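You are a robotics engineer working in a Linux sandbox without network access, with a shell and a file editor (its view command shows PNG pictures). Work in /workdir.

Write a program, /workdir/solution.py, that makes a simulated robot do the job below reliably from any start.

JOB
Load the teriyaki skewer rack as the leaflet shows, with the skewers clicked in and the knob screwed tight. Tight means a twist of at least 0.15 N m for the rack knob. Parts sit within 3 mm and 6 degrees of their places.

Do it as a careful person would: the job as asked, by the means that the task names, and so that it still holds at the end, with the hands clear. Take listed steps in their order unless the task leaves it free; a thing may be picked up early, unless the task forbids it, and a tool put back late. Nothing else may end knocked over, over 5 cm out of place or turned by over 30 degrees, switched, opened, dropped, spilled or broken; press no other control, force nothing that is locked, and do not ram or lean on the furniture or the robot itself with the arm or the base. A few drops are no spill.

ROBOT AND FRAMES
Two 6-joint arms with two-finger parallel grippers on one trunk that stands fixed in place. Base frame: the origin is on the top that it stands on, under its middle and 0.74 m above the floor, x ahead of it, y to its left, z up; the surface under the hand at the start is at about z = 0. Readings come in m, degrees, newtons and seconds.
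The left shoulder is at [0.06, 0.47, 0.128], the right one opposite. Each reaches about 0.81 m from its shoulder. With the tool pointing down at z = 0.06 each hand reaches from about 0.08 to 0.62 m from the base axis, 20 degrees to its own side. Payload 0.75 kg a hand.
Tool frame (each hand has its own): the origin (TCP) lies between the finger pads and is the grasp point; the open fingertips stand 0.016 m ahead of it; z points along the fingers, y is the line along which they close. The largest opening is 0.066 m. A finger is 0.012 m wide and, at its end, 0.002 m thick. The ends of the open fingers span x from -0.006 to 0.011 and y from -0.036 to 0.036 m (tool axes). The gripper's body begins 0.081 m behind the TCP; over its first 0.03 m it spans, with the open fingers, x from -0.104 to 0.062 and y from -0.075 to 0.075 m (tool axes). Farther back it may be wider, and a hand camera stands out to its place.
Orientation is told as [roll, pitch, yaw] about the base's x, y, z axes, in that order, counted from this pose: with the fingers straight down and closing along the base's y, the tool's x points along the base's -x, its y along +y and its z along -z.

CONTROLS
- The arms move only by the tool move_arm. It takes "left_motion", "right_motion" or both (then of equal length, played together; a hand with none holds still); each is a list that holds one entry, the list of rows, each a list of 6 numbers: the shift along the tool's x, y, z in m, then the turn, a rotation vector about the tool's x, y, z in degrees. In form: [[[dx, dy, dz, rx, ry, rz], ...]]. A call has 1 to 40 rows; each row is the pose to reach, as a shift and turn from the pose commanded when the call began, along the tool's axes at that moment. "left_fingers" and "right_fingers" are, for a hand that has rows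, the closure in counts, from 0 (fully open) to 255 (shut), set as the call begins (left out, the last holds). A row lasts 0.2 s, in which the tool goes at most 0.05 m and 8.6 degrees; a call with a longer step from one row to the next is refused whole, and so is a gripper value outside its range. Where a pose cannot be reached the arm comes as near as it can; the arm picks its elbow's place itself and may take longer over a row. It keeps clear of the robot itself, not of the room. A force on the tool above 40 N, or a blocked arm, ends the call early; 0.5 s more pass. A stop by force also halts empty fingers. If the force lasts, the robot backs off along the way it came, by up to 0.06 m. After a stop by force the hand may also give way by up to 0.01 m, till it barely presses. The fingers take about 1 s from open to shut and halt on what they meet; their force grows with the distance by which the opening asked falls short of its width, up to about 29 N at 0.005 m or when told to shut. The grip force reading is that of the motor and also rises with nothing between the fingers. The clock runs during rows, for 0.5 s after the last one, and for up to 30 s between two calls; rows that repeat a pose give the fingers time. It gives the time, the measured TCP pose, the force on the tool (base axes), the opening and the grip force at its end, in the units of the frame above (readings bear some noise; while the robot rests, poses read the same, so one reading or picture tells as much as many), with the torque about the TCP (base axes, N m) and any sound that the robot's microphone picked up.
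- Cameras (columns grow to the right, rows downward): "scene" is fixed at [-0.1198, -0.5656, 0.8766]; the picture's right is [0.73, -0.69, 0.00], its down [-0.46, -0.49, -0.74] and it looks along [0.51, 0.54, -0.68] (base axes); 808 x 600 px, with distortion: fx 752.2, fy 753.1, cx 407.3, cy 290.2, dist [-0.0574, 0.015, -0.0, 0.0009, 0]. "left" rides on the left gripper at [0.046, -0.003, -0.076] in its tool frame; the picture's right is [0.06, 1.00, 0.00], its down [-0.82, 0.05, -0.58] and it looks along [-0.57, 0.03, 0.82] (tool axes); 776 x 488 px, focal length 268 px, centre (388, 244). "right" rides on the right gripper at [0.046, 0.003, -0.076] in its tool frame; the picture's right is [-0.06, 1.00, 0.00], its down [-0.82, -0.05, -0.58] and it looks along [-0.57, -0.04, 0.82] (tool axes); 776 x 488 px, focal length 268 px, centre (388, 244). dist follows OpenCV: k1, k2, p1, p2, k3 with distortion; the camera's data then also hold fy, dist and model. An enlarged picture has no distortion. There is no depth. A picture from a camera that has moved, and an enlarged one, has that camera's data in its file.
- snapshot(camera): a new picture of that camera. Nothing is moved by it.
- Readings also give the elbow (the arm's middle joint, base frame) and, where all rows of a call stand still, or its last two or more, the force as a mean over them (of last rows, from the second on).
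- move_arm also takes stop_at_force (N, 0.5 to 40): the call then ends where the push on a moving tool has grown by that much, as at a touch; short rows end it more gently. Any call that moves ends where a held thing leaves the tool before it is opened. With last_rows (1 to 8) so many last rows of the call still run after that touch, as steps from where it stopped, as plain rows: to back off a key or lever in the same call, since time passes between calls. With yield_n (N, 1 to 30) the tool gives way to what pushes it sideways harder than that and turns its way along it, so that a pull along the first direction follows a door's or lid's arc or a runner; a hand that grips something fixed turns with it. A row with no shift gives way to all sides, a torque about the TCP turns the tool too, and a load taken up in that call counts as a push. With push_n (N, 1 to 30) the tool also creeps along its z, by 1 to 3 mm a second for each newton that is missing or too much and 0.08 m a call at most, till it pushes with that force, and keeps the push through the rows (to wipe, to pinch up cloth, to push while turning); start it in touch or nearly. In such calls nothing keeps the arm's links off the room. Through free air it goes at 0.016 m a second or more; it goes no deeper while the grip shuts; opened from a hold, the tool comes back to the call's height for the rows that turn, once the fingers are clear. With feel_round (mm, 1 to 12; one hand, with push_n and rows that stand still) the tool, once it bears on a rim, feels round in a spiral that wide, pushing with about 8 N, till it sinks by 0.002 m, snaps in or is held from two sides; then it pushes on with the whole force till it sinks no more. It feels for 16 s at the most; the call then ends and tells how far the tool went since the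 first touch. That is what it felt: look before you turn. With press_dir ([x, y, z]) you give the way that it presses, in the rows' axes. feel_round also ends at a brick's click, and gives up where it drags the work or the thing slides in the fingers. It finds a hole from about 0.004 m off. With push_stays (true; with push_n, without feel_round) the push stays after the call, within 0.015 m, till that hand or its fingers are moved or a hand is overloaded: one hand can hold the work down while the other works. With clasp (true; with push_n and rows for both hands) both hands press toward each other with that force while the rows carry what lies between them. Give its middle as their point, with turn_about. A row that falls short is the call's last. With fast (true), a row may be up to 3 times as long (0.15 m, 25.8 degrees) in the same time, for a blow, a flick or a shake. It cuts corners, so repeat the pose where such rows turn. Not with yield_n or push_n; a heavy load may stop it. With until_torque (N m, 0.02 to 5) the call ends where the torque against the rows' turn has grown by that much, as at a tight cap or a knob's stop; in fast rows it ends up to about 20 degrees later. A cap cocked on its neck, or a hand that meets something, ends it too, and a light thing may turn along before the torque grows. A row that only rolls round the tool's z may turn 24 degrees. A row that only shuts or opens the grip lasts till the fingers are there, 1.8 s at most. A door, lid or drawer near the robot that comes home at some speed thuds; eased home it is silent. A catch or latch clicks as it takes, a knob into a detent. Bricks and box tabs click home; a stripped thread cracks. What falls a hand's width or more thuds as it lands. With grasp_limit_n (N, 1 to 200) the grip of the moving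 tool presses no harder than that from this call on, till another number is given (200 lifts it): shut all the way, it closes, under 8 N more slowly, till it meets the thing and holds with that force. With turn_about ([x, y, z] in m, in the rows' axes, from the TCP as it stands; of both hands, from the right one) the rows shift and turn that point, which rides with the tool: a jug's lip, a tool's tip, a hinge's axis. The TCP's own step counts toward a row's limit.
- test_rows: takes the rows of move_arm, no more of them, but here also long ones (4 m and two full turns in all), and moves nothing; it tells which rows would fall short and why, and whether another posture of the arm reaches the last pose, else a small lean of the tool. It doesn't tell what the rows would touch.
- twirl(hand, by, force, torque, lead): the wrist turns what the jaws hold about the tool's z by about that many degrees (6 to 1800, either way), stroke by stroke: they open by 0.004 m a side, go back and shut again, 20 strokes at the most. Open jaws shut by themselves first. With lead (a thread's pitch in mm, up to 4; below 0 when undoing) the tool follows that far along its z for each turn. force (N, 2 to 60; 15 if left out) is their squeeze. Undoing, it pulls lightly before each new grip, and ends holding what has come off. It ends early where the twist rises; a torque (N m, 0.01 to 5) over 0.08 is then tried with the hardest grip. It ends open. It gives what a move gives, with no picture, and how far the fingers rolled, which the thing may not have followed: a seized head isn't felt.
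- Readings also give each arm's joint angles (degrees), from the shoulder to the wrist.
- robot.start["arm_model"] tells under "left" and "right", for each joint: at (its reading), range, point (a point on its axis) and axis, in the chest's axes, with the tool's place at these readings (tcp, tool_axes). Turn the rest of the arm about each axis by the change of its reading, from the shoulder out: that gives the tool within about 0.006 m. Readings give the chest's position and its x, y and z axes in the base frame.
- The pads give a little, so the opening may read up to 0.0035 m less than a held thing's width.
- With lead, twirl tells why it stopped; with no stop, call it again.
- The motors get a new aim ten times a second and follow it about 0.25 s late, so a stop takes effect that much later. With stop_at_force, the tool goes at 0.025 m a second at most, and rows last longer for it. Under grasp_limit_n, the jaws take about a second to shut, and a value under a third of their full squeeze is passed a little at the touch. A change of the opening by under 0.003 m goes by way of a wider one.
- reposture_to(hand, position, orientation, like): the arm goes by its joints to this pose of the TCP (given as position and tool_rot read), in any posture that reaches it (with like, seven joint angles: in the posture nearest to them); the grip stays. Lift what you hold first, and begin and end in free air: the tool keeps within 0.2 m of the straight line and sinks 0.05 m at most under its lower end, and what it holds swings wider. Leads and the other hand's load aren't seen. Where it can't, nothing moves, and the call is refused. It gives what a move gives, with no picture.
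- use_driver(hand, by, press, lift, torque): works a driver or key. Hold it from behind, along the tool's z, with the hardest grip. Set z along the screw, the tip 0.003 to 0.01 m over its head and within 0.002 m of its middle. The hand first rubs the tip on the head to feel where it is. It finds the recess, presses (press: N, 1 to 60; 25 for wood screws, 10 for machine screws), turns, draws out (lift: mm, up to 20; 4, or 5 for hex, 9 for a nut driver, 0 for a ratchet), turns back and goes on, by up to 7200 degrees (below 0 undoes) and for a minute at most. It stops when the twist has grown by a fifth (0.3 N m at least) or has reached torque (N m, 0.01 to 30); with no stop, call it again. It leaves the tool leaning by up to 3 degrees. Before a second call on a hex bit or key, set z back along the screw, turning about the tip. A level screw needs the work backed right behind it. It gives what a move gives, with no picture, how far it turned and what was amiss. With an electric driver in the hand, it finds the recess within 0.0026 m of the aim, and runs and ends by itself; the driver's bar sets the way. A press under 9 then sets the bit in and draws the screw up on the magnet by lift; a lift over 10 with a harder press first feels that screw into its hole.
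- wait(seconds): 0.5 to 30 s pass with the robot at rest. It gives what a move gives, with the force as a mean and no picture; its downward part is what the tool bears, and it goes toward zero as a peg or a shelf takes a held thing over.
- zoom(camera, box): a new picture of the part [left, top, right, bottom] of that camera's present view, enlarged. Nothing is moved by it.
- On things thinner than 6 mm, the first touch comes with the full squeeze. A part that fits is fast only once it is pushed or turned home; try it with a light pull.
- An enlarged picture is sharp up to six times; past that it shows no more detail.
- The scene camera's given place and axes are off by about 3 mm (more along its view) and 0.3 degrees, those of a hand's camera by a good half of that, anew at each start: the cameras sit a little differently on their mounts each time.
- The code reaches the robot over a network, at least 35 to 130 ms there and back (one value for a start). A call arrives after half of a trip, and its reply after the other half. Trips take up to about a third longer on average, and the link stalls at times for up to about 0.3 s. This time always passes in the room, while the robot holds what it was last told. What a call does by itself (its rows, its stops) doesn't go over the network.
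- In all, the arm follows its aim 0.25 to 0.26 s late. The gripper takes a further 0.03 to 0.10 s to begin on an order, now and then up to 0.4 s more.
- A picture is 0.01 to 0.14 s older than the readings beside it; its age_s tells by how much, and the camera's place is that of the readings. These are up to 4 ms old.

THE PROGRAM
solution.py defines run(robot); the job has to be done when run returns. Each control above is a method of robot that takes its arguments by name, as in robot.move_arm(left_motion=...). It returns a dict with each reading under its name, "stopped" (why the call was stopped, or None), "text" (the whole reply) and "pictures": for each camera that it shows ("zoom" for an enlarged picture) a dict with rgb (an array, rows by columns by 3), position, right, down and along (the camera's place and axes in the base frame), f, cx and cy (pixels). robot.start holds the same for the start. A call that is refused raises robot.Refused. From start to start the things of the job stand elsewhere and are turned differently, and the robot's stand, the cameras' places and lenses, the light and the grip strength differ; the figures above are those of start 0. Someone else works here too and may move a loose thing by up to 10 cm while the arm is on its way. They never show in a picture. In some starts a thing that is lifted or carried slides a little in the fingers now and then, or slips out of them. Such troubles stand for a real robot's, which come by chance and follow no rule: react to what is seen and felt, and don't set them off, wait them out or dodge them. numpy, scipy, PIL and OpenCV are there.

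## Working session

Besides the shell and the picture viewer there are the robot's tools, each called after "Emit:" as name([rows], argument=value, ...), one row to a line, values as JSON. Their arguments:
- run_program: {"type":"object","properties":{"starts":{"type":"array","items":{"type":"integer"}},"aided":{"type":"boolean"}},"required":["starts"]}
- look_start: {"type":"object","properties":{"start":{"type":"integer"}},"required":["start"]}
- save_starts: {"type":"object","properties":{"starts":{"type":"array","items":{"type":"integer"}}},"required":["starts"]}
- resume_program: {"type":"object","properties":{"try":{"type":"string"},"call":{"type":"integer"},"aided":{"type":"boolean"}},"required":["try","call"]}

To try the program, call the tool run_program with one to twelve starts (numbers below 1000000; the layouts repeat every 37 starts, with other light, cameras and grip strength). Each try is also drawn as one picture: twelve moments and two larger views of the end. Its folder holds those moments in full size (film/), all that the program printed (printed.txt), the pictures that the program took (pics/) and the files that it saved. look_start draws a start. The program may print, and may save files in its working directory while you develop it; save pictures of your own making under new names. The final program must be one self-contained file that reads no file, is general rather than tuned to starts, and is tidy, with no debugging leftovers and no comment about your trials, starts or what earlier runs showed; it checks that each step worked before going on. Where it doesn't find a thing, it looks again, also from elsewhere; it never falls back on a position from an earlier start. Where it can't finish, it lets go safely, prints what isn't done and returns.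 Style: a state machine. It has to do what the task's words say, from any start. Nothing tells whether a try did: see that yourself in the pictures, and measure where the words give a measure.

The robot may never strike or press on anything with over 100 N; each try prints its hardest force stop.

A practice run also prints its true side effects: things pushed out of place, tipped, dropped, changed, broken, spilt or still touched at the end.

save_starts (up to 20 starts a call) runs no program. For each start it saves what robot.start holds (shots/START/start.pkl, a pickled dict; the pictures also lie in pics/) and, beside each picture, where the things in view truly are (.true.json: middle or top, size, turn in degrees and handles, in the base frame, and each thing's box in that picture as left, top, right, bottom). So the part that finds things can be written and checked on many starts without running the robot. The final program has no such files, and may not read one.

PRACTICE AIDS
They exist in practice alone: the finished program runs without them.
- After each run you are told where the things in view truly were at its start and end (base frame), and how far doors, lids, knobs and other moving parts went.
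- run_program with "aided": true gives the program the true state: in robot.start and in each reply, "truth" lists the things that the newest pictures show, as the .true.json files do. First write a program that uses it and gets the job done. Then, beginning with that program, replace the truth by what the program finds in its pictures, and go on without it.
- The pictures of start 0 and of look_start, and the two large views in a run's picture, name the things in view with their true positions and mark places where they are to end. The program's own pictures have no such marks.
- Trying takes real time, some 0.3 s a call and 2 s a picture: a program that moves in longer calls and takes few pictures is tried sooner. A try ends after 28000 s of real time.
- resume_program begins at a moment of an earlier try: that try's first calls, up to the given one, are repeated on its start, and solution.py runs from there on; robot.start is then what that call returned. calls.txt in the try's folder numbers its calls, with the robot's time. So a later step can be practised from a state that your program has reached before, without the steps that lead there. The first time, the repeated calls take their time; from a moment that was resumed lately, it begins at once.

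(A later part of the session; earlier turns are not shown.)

View /workdir/runs/002_start0/pics/001_zoom.png

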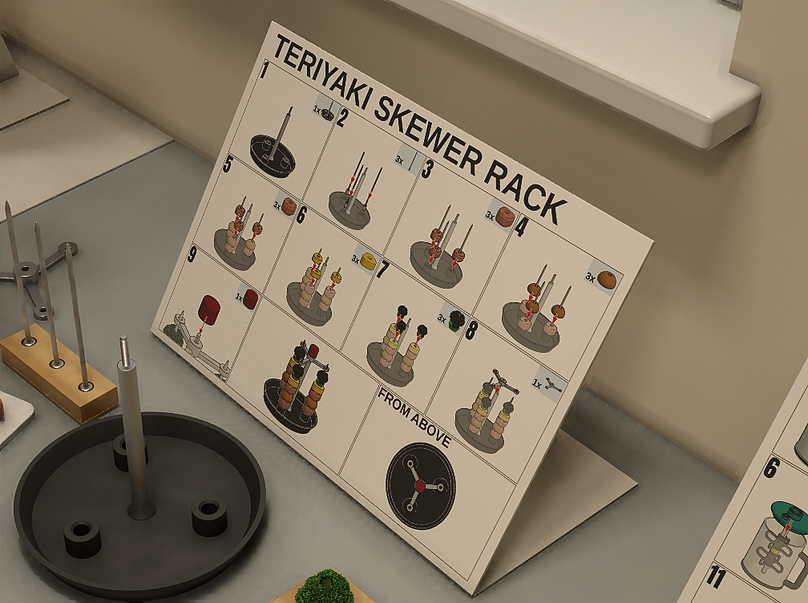

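View /workdir/runs/002_start0/pics/002_zoom.png

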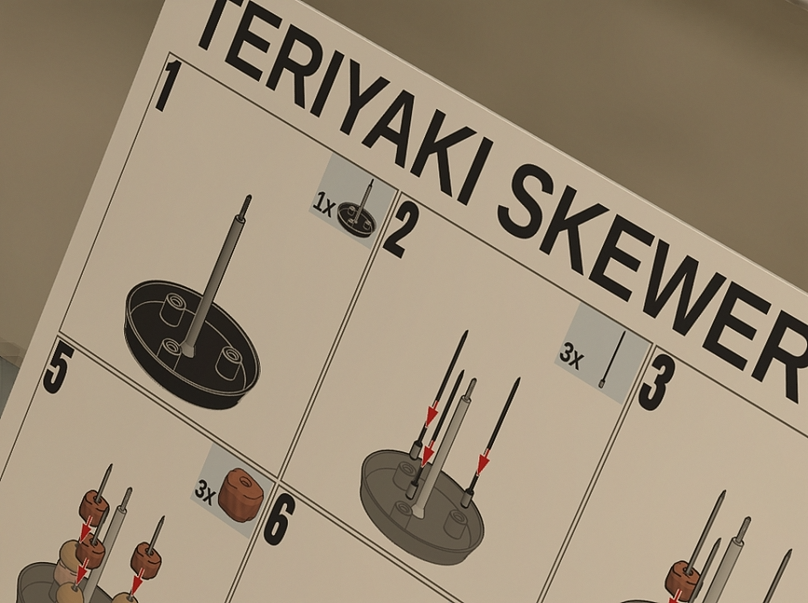

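View /workdir/runs/002_start0/pics/003_zoom.png

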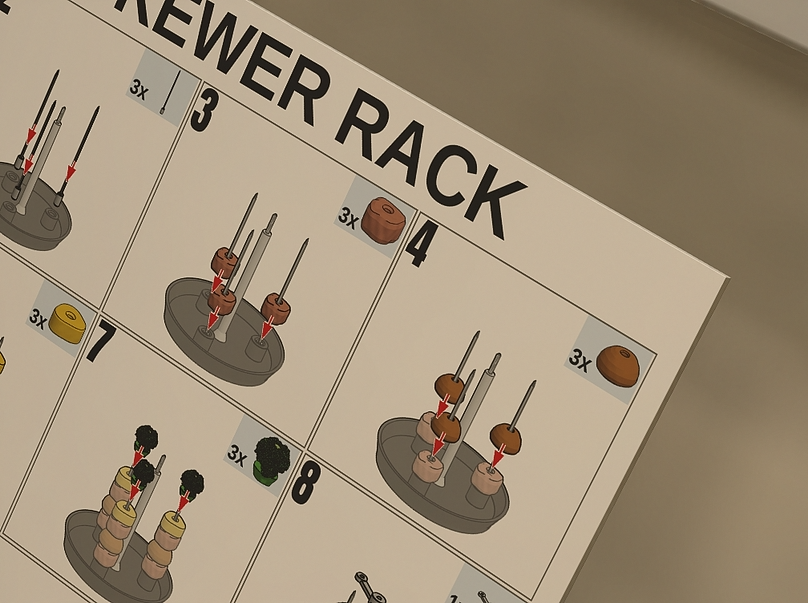

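View /workdir/runs/002_start0/pics/004_zoom.png

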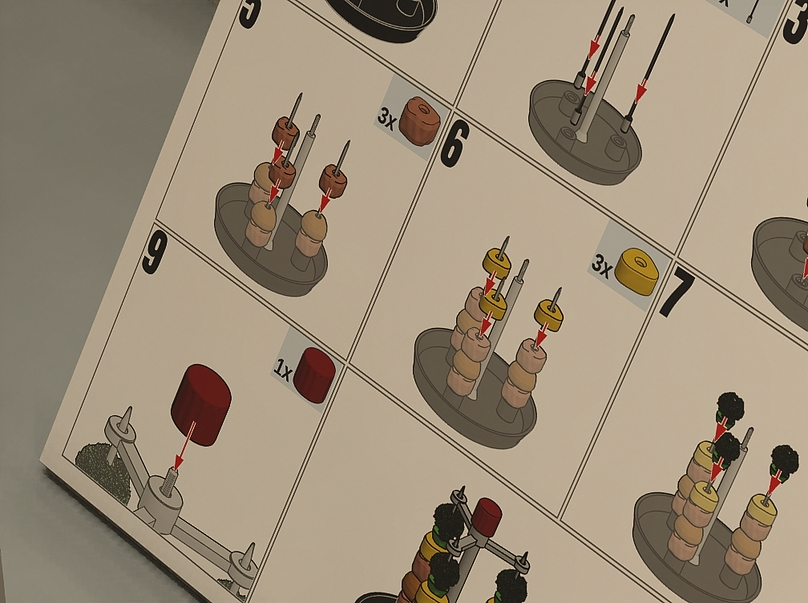

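View /workdir/runs/002_start0/pics/005_zoom.png

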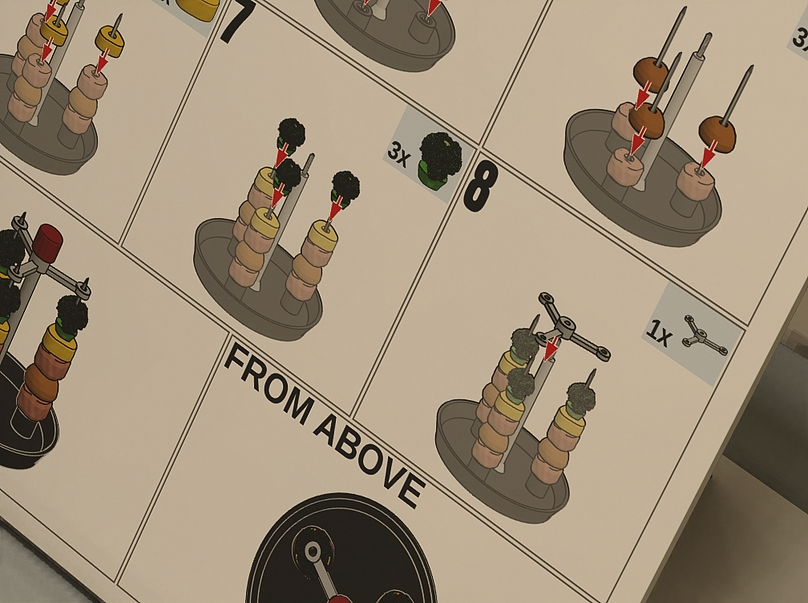

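View /workdir/runs/002_start0/pics/006_zoom.png

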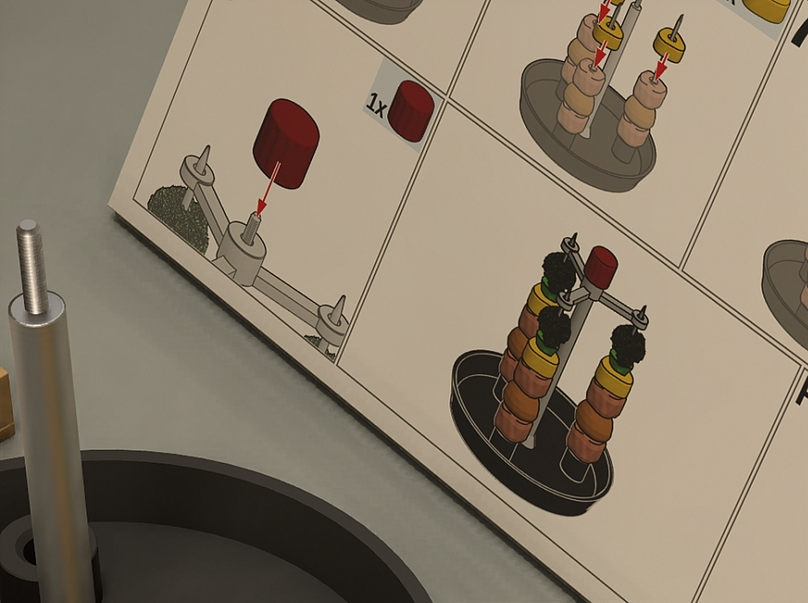

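View /workdir/runs/002_start0/pics/007_zoom.png

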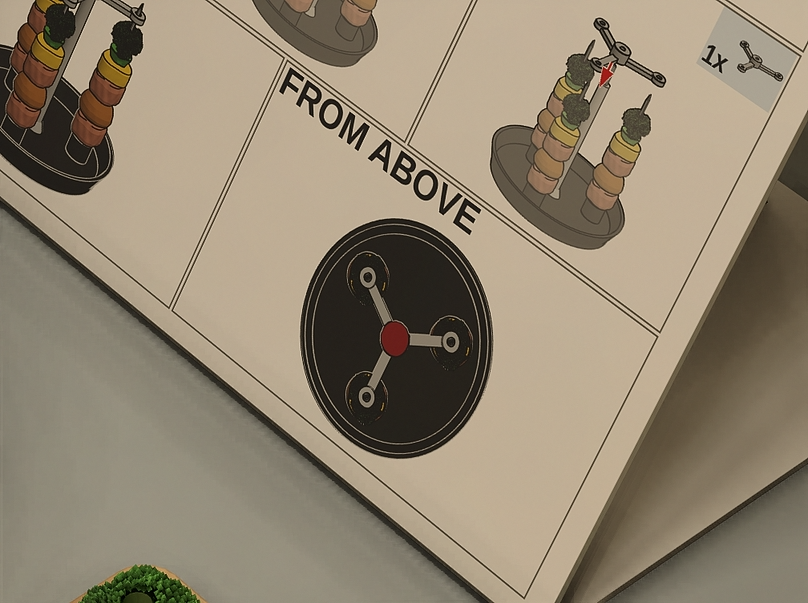

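View /workdir/runs/002_start0/pics/008_zoom.png

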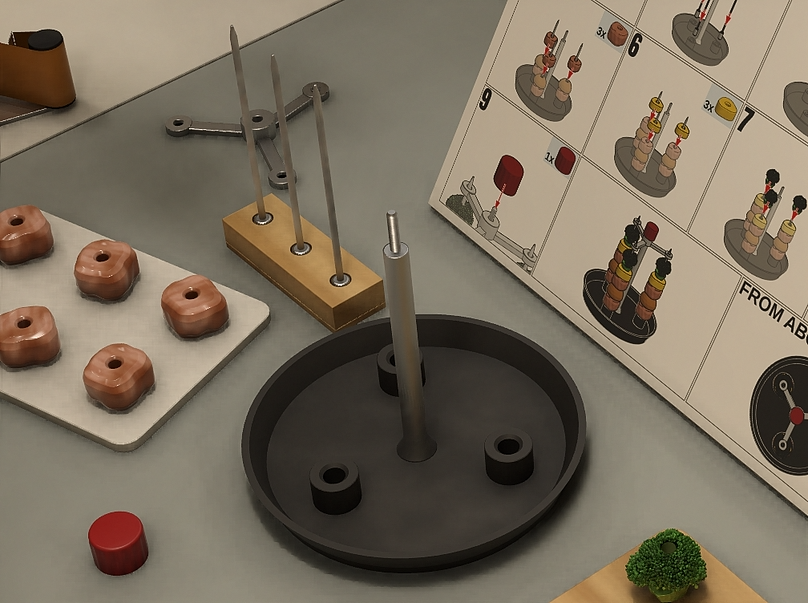

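View /workdir/runs/002_start0/pics/009_zoom.png

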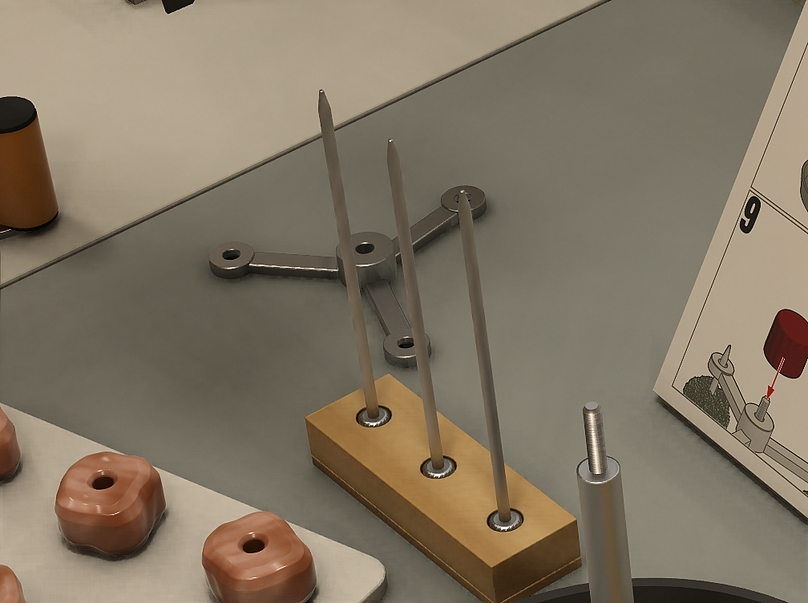

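View /workdir/runs/002_start0/film.png

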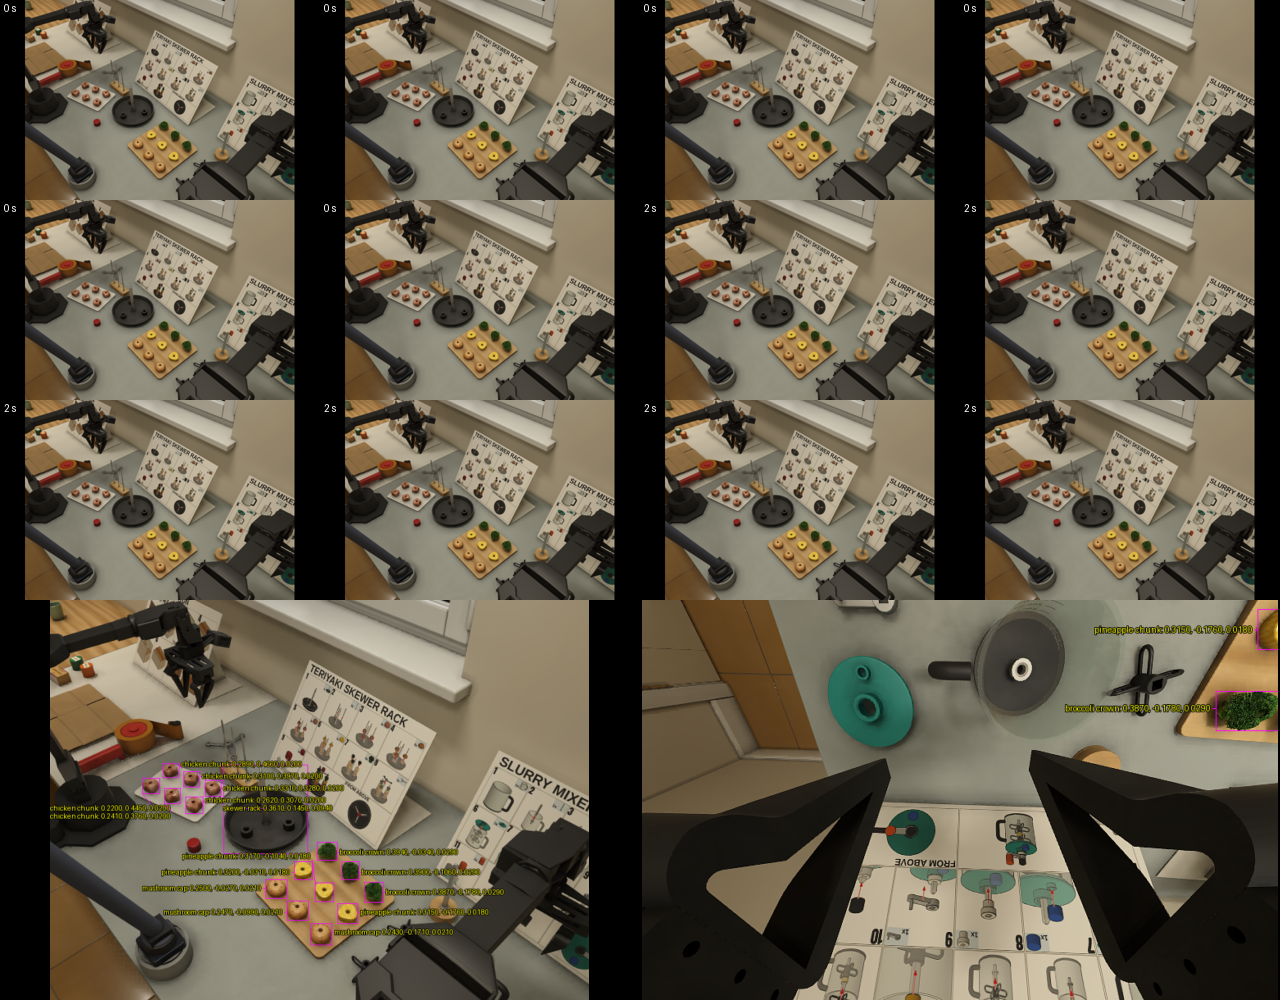

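```bash
cd /workdir; mkdir -p dev; cat > dev/mont.py <<'E'
import sys, cv2, numpy as np
def mont(ims, out, cols=3, w=640):
    ims=[cv2.imread(i) if isinstance(i,str) else i for i in ims]
    h=max(int(i.shape[0]*w/i.shape[1]) for i in ims)
    rows=(len(ims)+cols-1)//cols
    M=np.zeros((rows*h,cols*w,3),np.uint8)
    for k,i in enumerate(ims):
        hh=int(i.shape[0]*w/i.shape[1])
        M[(k//cols)*h:(k//cols)*h+hh,(k%cols)*w:(k%cols+1)*w]=cv2.resize(i,(w,hh),interpolation=cv2.INTER_AREA)
    cv2.imwrite(out,M)
if __name__=='__main__':
    mont(sys.argv[4:],sys.argv[1],int(sys.argv[2]),int(sys.argv[3]))
E
python3 dev/mont.py pics/m1.png 3 640 shots/{1,2,3,4,5,6}/pics/000_scene.png
python3 dev/mont.py pics/m2.png 3 640 shots/{7,8,9,10,11,0}/pics/000_scene.png
python3 - <<'E'
import pickle, json, numpy as np
for s in range(12):
    d=pickle.load(open(f'shots/{s}/start.pkl','rb'))
    t=json.load(open(f'shots/{s}/pics/000_scene.true.json'))['things']
    p=d['pictures']['scene']
    print(s,d['left_position'],d['right_position'],d['left_tool_rot'],p['position'],p['along'],p['f'],d['chest position'], d['pictures']['left']['f'])
    for n in ['skewer rack','chicken chunk','mushroom cap','pineapple chunk','broccoli crown']:
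        print('   ',n,[(tuple(x['centre'][:2])) for x in t if x['name']==n], [ (x['yaw'],x['size'],x['foot_top_z']) for x in t if x['name']==n][:1])
    print('   ',set(x['name'] for x in t))
E
```

```text
0 [0.3625, 0.3954, 0.2498] [0.3948, -0.4703, 0.2024] [0.3, 1.2, -0.1] [-0.1198 -0.5656  0.8766] [ 0.5062  0.5357 -0.6759] 752.2 [0.0002, 0.0001, 0.128] 267.6
    skewer rack [(0.361, 0.145)] [(-90.0, [0.2, 0.2, 0.188], [0.0, 0.188])]
    chicken chunk [(0.22, 0.445), (0.241, 0.376), (0.262, 0.307), (0.289, 0.466), (0.31, 0.397), (0.331, 0.328)] [(107.0, [0.038, 0.035, 0.024], [0.008, 0.032])]
    mushroom cap [(0.25, -0.027), (0.247, -0.099), (0.243, -0.171)] [(118.0, [0.044, 0.042, 0.022], [0.01, 0.032])]
    pineapple chunk [(0.32, -0.031), (0.317, -0.104), (0.315, -0.176)] [(-180.0, [0.038, 0.038, 0.016], [0.01, 0.026])]
    broccoli crown [(0.394, -0.034), (0.39, -0.106), (0.387, -0.178)] [(-149.0, [0.039, 0.044, 0.038], [0.01, 0.048])]
    {'pineapple chunk', 'broccoli crown', 'chicken chunk', 'skewer rack', 'mushroom cap'}
1 [0.3576, 0.2659, 0.2386] [0.3948, -0.469, 0.2317] [0.7, 0.9, -0.1] [-0.2276 -0.673   0.6567] [ 0.6059  0.6013 -0.5209] 741.2 [-0.0, -0.0, 0.1279] 267.6
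    skewer rack [(0.379, 0.095)] [(-91.0, [0.2, 0.2, 0.188], [0.0, 0.188])]
    chicken chunk [(0.181, 0.41), (0.169, 0.339), (0.158, 0.268), (0.252, 0.398), (0.24, 0.327), (0.229, 0.256)] [(81.0, [0.038, 0.035, 0.024], [0.008, 0.032])]
    mushroom cap [(0.226, -0.081), (0.228, -0.153), (0.229, -0.225)] [(122.0, [0.044, 0.042, 0.022], [0.01, 0.032])]
    pineapple chunk [(0.297, -0.08), (0.299, -0.153), (0.301, -0.226)] [(-176.0, [0.038, 0.038, 0.016], [0.01, 0.026])]
    broccoli crown [(0.37, -0.078), (0.371, -0.15), (0.373, -0.222)] [(-145.0, [0.039, 0.044, 0.038], [0.01, 0.048])]
    {'pineapple chunk', 'broccoli crown', 'chicken chunk', 'skewer rack', 'mushroom cap'}
2 [0.2881, 0.3043, 0.345] [0.2872, -0.0012, 0.214] [0.6, 0.8, 0.0] [-0.462   1.0043  1.3212] [ 0.4514 -0.5116 -0.7311] 779.1 [0.0, -0.0, 0.1279] 267.6
    skewer rack [(0.36, 0.144)] [(-92.0, [0.2, 0.2, 0.188], [0.0, 0.188])]
    chicken chunk [(0.249, 0.475), (0.252, 0.403), (0.255, 0.331), (0.321, 0.478), (0.324, 0.406), (0.327, 0.334)] [(92.0, [0.038, 0.035, 0.024], [0.008, 0.032])]
    mushroom cap [(0.239, -0.02), (0.236, -0.092), (0.233, -0.163)] [(119.0, [0.044, 0.042, 0.022], [0.01, 0.032])]
    pineapple chunk [(0.309, -0.023), (0.307, -0.096), (0.305, -0.168)] [(-179.0, [0.038, 0.038, 0.016], [0.01, 0.026])]
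    broccoli crown [(0.383, -0.025), (0.38, -0.097), (0.377, -0.169)] [(-148.0, [0.039, 0.044, 0.038], [0.01, 0.048])]
    {'pineapple chunk', 'broccoli crown', 'chicken chunk', 'skewer rack', 'mushroom cap'}
3 [0.4154, 0.4312, 0.2729] [0.3948, -0.4703, 0.2023] [0.2, 1.1, 0.0] [-0.1451 -0.5889  0.8232] [ 0.5242  0.5705 -0.6323] 713.1 [-0.0, 0.0, 0.1282] 267.6
    skewer rack [(0.391, 0.146)] [(-88.0, [0.2, 0.2, 0.188], [0.0, 0.188])]
    chicken chunk [(0.198, 0.447), (0.221, 0.378), (0.244, 0.31), (0.266, 0.47), (0.289, 0.401), (0.312, 0.333)] [(109.0, [0.038, 0.035, 0.024], [0.008, 0.032])]
    mushroom cap [(0.274, -0.012), (0.268, -0.084), (0.261, -0.155)] [(116.0, [0.044, 0.042, 0.022], [0.01, 0.032])]
    pineapple chunk [(0.344, -0.018), (0.338, -0.091), (0.333, -0.163)] [(178.0, [0.038, 0.038, 0.016], [0.01, 0.026])]
    broccoli crown [(0.418, -0.024), (0.411, -0.096), (0.404, -0.168)] [(-151.0, [0.039, 0.044, 0.038], [0.01, 0.048])]
    {'pineapple chunk', 'broccoli crown', 'chicken chunk', 'skewer rack', 'mushroom cap'}
4 [0.2875, 0.3602, 0.2717] [0.2869, 0.0035, 0.2138] [0.4, 1.0, -0.1] [-0.0856  1.1824  0.7625] [ 0.3088 -0.7826 -0.5405] 779.1 [-0.0001, 0.0001, 0.128] 267.6
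    skewer rack [(0.361, 0.145)] [(-90.0, [0.2, 0.2, 0.188], [0.0, 0.188])]
    chicken chunk [(0.198, 0.468), (0.201, 0.396), (0.205, 0.324), (0.269, 0.472), (0.273, 0.4), (0.277, 0.328)] [(93.0, [0.038, 0.035, 0.024], [0.008, 0.032])]
    mushroom cap [(0.313, -0.016), (0.307, -0.087), (0.302, -0.159)] [(117.0, [0.044, 0.042, 0.022], [0.01, 0.032])]
    pineapple chunk [(0.383, -0.021), (0.378, -0.094), (0.374, -0.167)] [(179.0, [0.038, 0.038, 0.016], [0.01, 0.026])]
    broccoli crown [(0.457, -0.026), (0.451, -0.098), (0.445, -0.17)] [(-150.0, [0.039, 0.044, 0.038], [0.01, 0.048])]
    {'pineapple chunk', 'broccoli crown', 'chicken chunk', 'skewer rack', 'mushroom cap'}
5 [0.368, 0.3776, 0.2494] [0.2873, -0.0067, 0.2138] [0.4, 1.1, -0.1] [-0.5169  1.09    1.2734] [ 0.4736 -0.5403 -0.6955] 779.1 [-0.0001, 0.0001, 0.128] 267.6
    skewer rack [(0.371, 0.135)] [(-93.0, [0.2, 0.2, 0.188], [0.0, 0.188])]
    chicken chunk [(0.223, 0.486), (0.223, 0.414), (0.224, 0.342), (0.295, 0.486), (0.295, 0.414), (0.296, 0.342)] [(90.0, [0.038, 0.035, 0.024], [0.008, 0.032])]
    mushroom cap [(0.275, -0.035), (0.277, -0.107), (0.28, -0.179)] [(123.0, [0.044, 0.042, 0.022], [0.01, 0.032])]
    pineapple chunk [(0.345, -0.033), (0.348, -0.106), (0.352, -0.178)] [(-175.0, [0.038, 0.038, 0.016], [0.01, 0.026])]
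    broccoli crown [(0.419, -0.03), (0.421, -0.102), (0.423, -0.174)] [(-144.0, [0.039, 0.044, 0.038], [0.01, 0.048])]
    {'pineapple chunk', 'broccoli crown', 'chicken chunk', 'skewer rack', 'mushroom cap'}
6 [0.3193, 0.4199, 0.3452] [0.3946, -0.4696, 0.2021] [0.3, 1.0, -0.1] [-0.0974 -0.6638  1.2644] [ 0.3339  0.5032 -0.7971] 779.1 [0.0001, -0.0001, 0.128] 267.6
    skewer rack [(0.368, 0.14)] [(-88.0, [0.2, 0.2, 0.188], [0.0, 0.188])]
    chicken chunk [(0.233, 0.503), (0.232, 0.431), (0.231, 0.359), (0.305, 0.502), (0.304, 0.43), (0.303, 0.358)] [(89.0, [0.038, 0.035, 0.024], [0.008, 0.032])]
    mushroom cap [(0.257, -0.023), (0.253, -0.095), (0.249, -0.167)] [(118.0, [0.044, 0.042, 0.022], [0.01, 0.032])]
    pineapple chunk [(0.327, -0.028), (0.324, -0.101), (0.321, -0.173)] [(180.0, [0.038, 0.038, 0.016], [0.01, 0.026])]
    broccoli crown [(0.401, -0.032), (0.397, -0.104), (0.392, -0.176)] [(-149.0, [0.039, 0.044, 0.038], [0.01, 0.048])]
    {'pineapple chunk', 'broccoli crown', 'chicken chunk', 'skewer rack', 'mushroom cap'}
7 [0.3344, 0.4703, 0.2619] [0.3958, -0.4699, 0.2548] [0.1, 1.0, 0.1] [-0.3509 -0.467   0.7976] [ 0.5677  0.5421 -0.6195] 779.1 [0.0001, 0.0, 0.1281] 267.6
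    skewer rack [(0.361, 0.145)] [(-90.0, [0.2, 0.2, 0.188], [0.0, 0.188])]
    chicken chunk [(0.186, 0.451), (0.189, 0.379), (0.191, 0.307), (0.258, 0.454), (0.261, 0.382), (0.263, 0.31)] [(92.0, [0.038, 0.035, 0.024], [0.008, 0.032])]
    mushroom cap [(0.233, -0.007), (0.231, -0.079), (0.228, -0.151)] [(119.0, [0.044, 0.042, 0.022], [0.01, 0.032])]
    pineapple chunk [(0.304, -0.01), (0.302, -0.083), (0.3, -0.155)] [(-179.0, [0.038, 0.038, 0.016], [0.01, 0.026])]
    broccoli crown [(0.378, -0.012), (0.375, -0.084), (0.372, -0.156)] [(-148.0, [0.039, 0.044, 0.038], [0.01, 0.048])]
    {'pineapple chunk', 'broccoli crown', 'chicken chunk', 'skewer rack', 'mushroom cap'}
8 [0.2774, 0.3766, 0.2968] [0.3949, -0.4695, 0.2021] [0.4, 0.8, 0.0] [-0.1297 -0.6378  0.8098] [ 0.496   0.6057 -0.6221] 749.0 [-0.0, -0.0002, 0.1283] 267.6
    skewer rack [(0.389, 0.14)] [(-94.0, [0.2, 0.2, 0.188], [0.0, 0.188])]
    chicken chunk [(0.226, 0.492), (0.217, 0.421), (0.208, 0.349), (0.297, 0.483), (0.288, 0.412), (0.28, 0.34)] [(83.0, [0.038, 0.035, 0.024], [0.008, 0.032])]
    mushroom cap [(0.225, -0.036), (0.227, -0.108), (0.228, -0.18)] [(122.0, [0.044, 0.042, 0.022], [0.01, 0.032])]
    pineapple chunk [(0.296, -0.035), (0.297, -0.108), (0.3, -0.181)] [(-176.0, [0.038, 0.038, 0.016], [0.01, 0.026])]
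    broccoli crown [(0.37, -0.033), (0.37, -0.105), (0.371, -0.178)] [(-145.0, [0.039, 0.044, 0.038], [0.01, 0.048])]
    {'pineapple chunk', 'broccoli crown', 'chicken chunk', 'skewer rack', 'mushroom cap'}
9 [0.2898, 0.3029, 0.328] [0.3947, -0.4697, 0.2022] [0.6, 0.8, 0.0] [-0.015  -0.5889  0.9145] [ 0.3534  0.5845 -0.7304] 651.3 [0.0, 0.0001, 0.128] 267.6
    skewer rack [(0.376, 0.135)] [(-90.0, [0.2, 0.2, 0.188], [0.0, 0.188])]
    chicken chunk [(0.214, 0.447), (0.233, 0.378), (0.253, 0.308), (0.283, 0.466), (0.303, 0.397), (0.322, 0.328)] [(106.0, [0.038, 0.035, 0.024], [0.008, 0.032])]
    mushroom cap [(0.21, -0.024), (0.208, -0.096), (0.206, -0.168)] [(119.0, [0.044, 0.042, 0.022], [0.01, 0.032])]
    pineapple chunk [(0.28, -0.026), (0.279, -0.099), (0.278, -0.172)] [(-179.0, [0.038, 0.038, 0.016], [0.01, 0.026])]
    broccoli crown [(0.354, -0.027), (0.351, -0.099), (0.349, -0.172)] [(-148.0, [0.039, 0.044, 0.038], [0.01, 0.048])]
    {'pineapple chunk', 'broccoli crown', 'chicken chunk', 'skewer rack', 'mushroom cap'}
10 [0.2865, 0.306, 0.3284] [0.3948, -0.4699, 0.2022] [0.7, 0.9, 0.0] [-0.0812 -0.6808  1.2625] [ 0.342   0.5089 -0.79  ] 779.1 [-0.0, 0.0, 0.128] 267.6
    skewer rack [(0.361, 0.145)] [(-90.0, [0.2, 0.2, 0.188], [0.0, 0.188])]
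    chicken chunk [(0.233, 0.452), (0.238, 0.38), (0.244, 0.309), (0.304, 0.458), (0.31, 0.386), (0.316, 0.315)] [(95.0, [0.038, 0.035, 0.024], [0.008, 0.032])]
    mushroom cap [(0.264, -0.022), (0.269, -0.094), (0.274, -0.166)] [(125.0, [0.044, 0.042, 0.022], [0.01, 0.032])]
    pineapple chunk [(0.334, -0.017), (0.34, -0.09), (0.346, -0.162)] [(-173.0, [0.038, 0.038, 0.016], [0.01, 0.026])]
    broccoli crown [(0.408, -0.011), (0.413, -0.083), (0.417, -0.155)] [(-142.0, [0.039, 0.044, 0.038], [0.01, 0.048])]
    {'pineapple chunk', 'broccoli crown', 'chicken chunk', 'skewer rack', 'mushroom cap'}
11 [0.3156, 0.3926, 0.2939] [0.3948, -0.4696, 0.2026] [0.4, 0.9, -0.1] [-0.2428 -0.5711  0.7798] [ 0.5176  0.6251 -0.5843] 779.1 [-0.0001, -0.0001, 0.1281] 267.6
    skewer rack [(0.361, 0.145)] [(-90.0, [0.2, 0.2, 0.188], [0.0, 0.188])]
    chicken chunk [(0.224, 0.477), (0.201, 0.408), (0.179, 0.34), (0.292, 0.454), (0.27, 0.386), (0.247, 0.317)] [(72.0, [0.038, 0.035, 0.024], [0.008, 0.032])]
    mushroom cap [(0.267, -0.025), (0.273, -0.096), (0.279, -0.168)] [(126.0, [0.044, 0.042, 0.022], [0.01, 0.032])]
    pineapple chunk [(0.337, -0.019), (0.344, -0.092), (0.351, -0.164)] [(-172.0, [0.038, 0.038, 0.016], [0.01, 0.026])]
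    broccoli crown [(0.411, -0.012), (0.416, -0.084), (0.422, -0.156)] [(-141.0, [0.039, 0.044, 0.038], [0.01, 0.048])]
    {'pineapple chunk', 'broccoli crown', 'chicken chunk', 'skewer rack', 'mushroom cap'}
```

View /workdir/pics/m1.png

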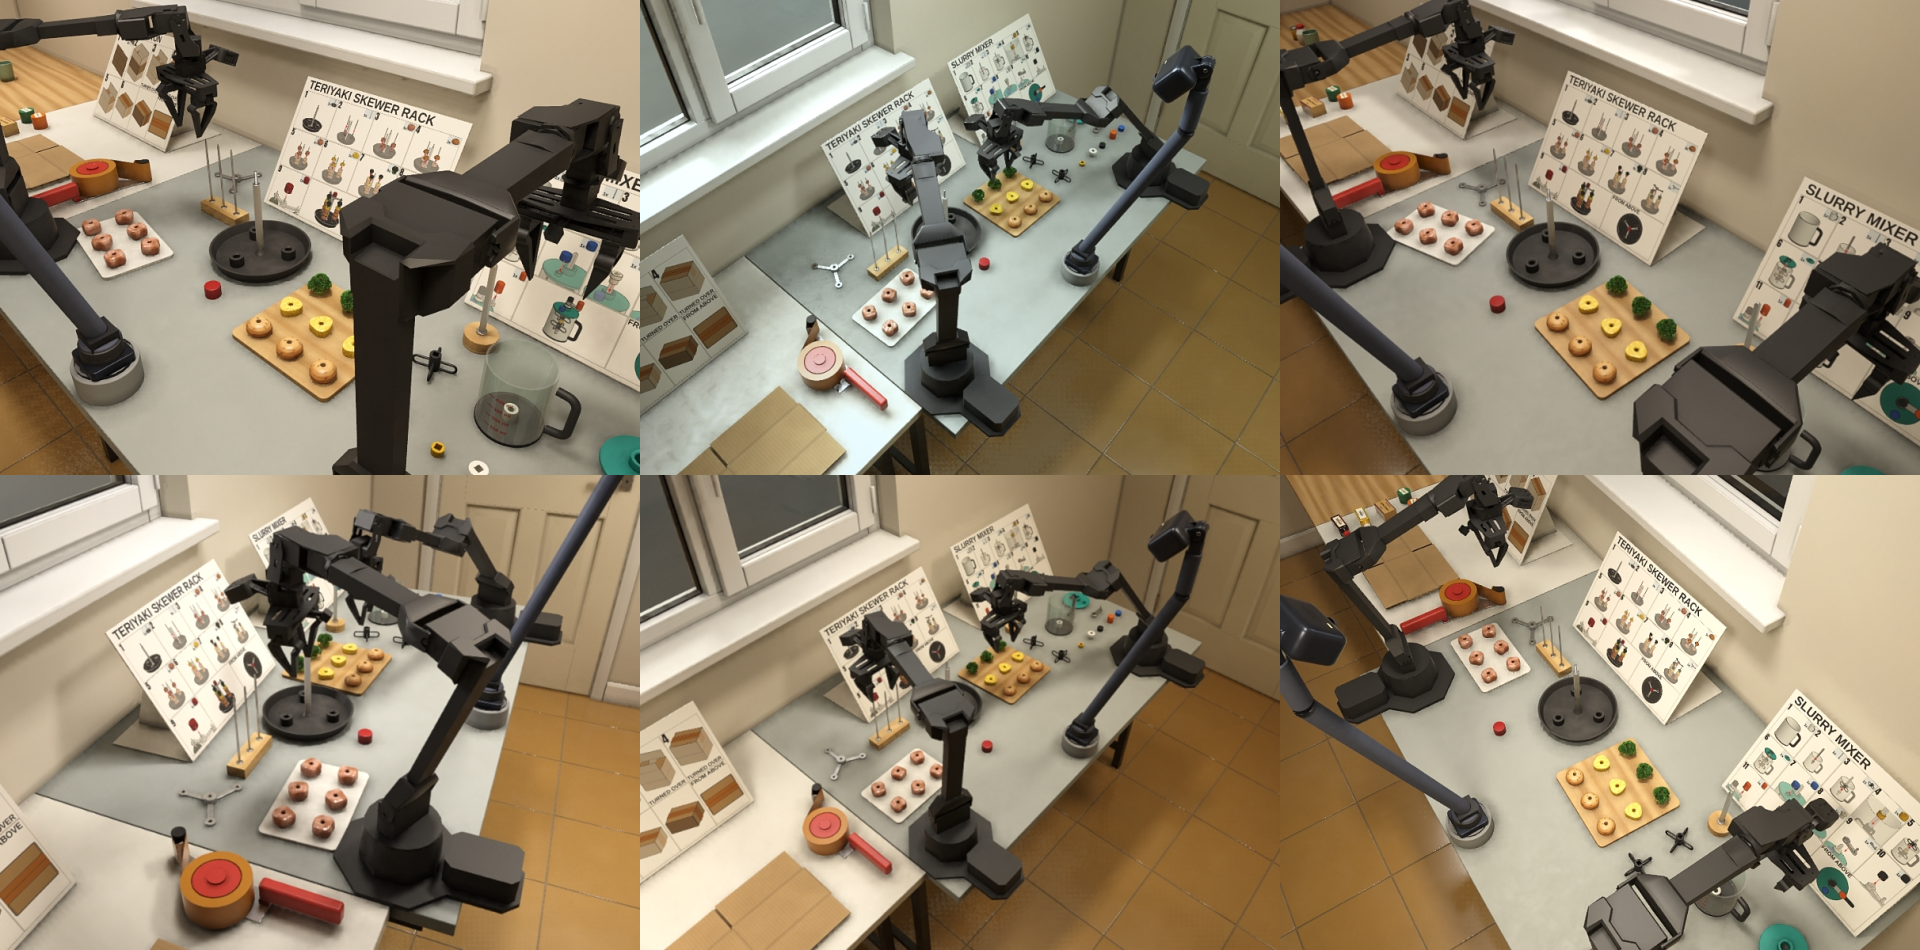

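View /workdir/pics/m2.png

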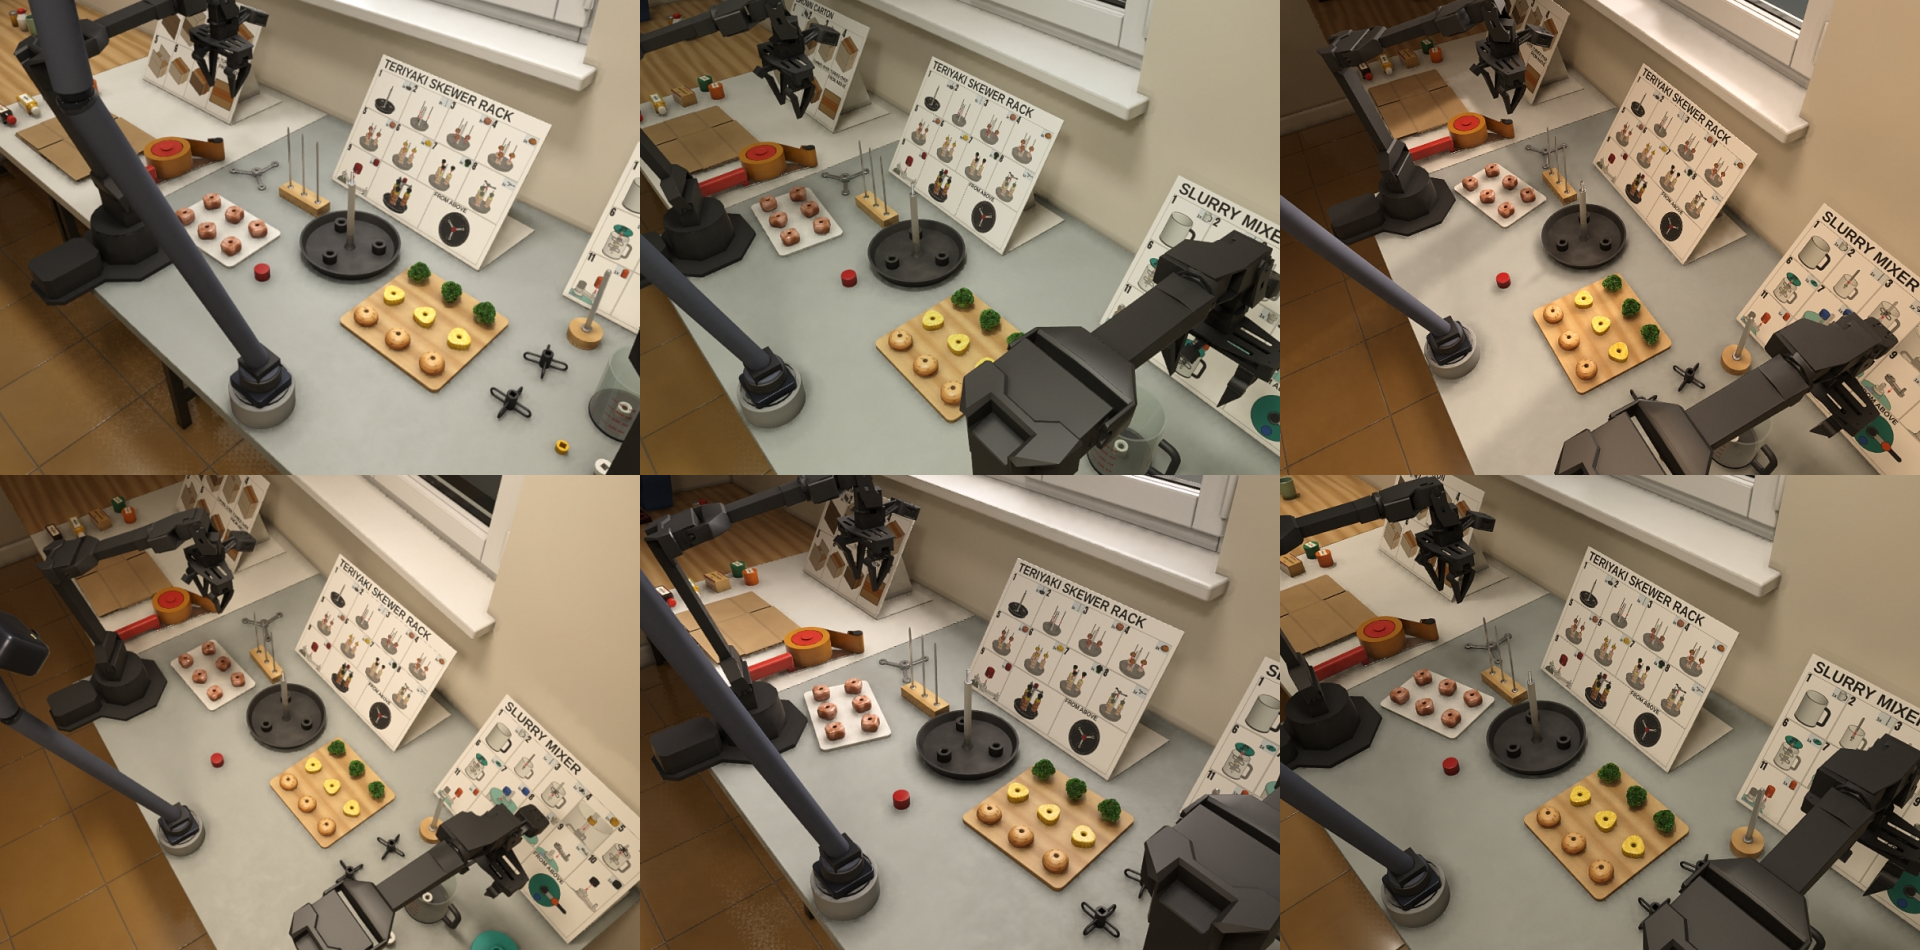

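```bash
cd /workdir; python3 - <<'E'
import pickle, json, numpy as np
from scipy.optimize import least_squares
from scipy.spatial.transform import Rotation as Ro
np.set_printoptions(precision=2,suppress=True,linewidth=150)
for s in range(12):
    d=pickle.load(open(f'shots/{s}/start.pkl','rb'))
    for h in ('left','right'):
        t=json.load(open(f'shots/{s}/pics/000_{h}.true.json'))['things']
        p=d['pictures'][h]
        R=np.array([p['right'],p['down'],p['along']]).T
        P=[];U=[]
        for x in t:
            b=x['box']
            if x['name']!='skewer rack' and b[0]>1 and b[1]>1 and b[2]<774 and b[3]<486:
                P.append(x['centre']);U.append([(b[0]+b[2])/2,(b[1]+b[3])/2])
        if len(P)<3: continue
        P=np.array(P);U=np.array(U)
        def res(v):
            q=(P-p['position'])@(Ro.from_rotvec(v).as_matrix()@R)
            return (q[:,:2]/q[:,2:]*p['f']+[p['cx'],p['cy']]-U).ravel()
        r=least_squares(res,np.zeros(3),loss='soft_l1')
        print(s,h,len(P),np.degrees(r.x),np.median(abs(r.fun)), [k for k in p])
E
python3 dev/mont.py pics/m1.png 3 640 shots/{1,2,3,4,5,6,7,9,10}/pics/000_left.png
```

```text
Traceback (most recent call last):
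  File "<stdin>", line 13, in <module>
KeyError: 'box'
```

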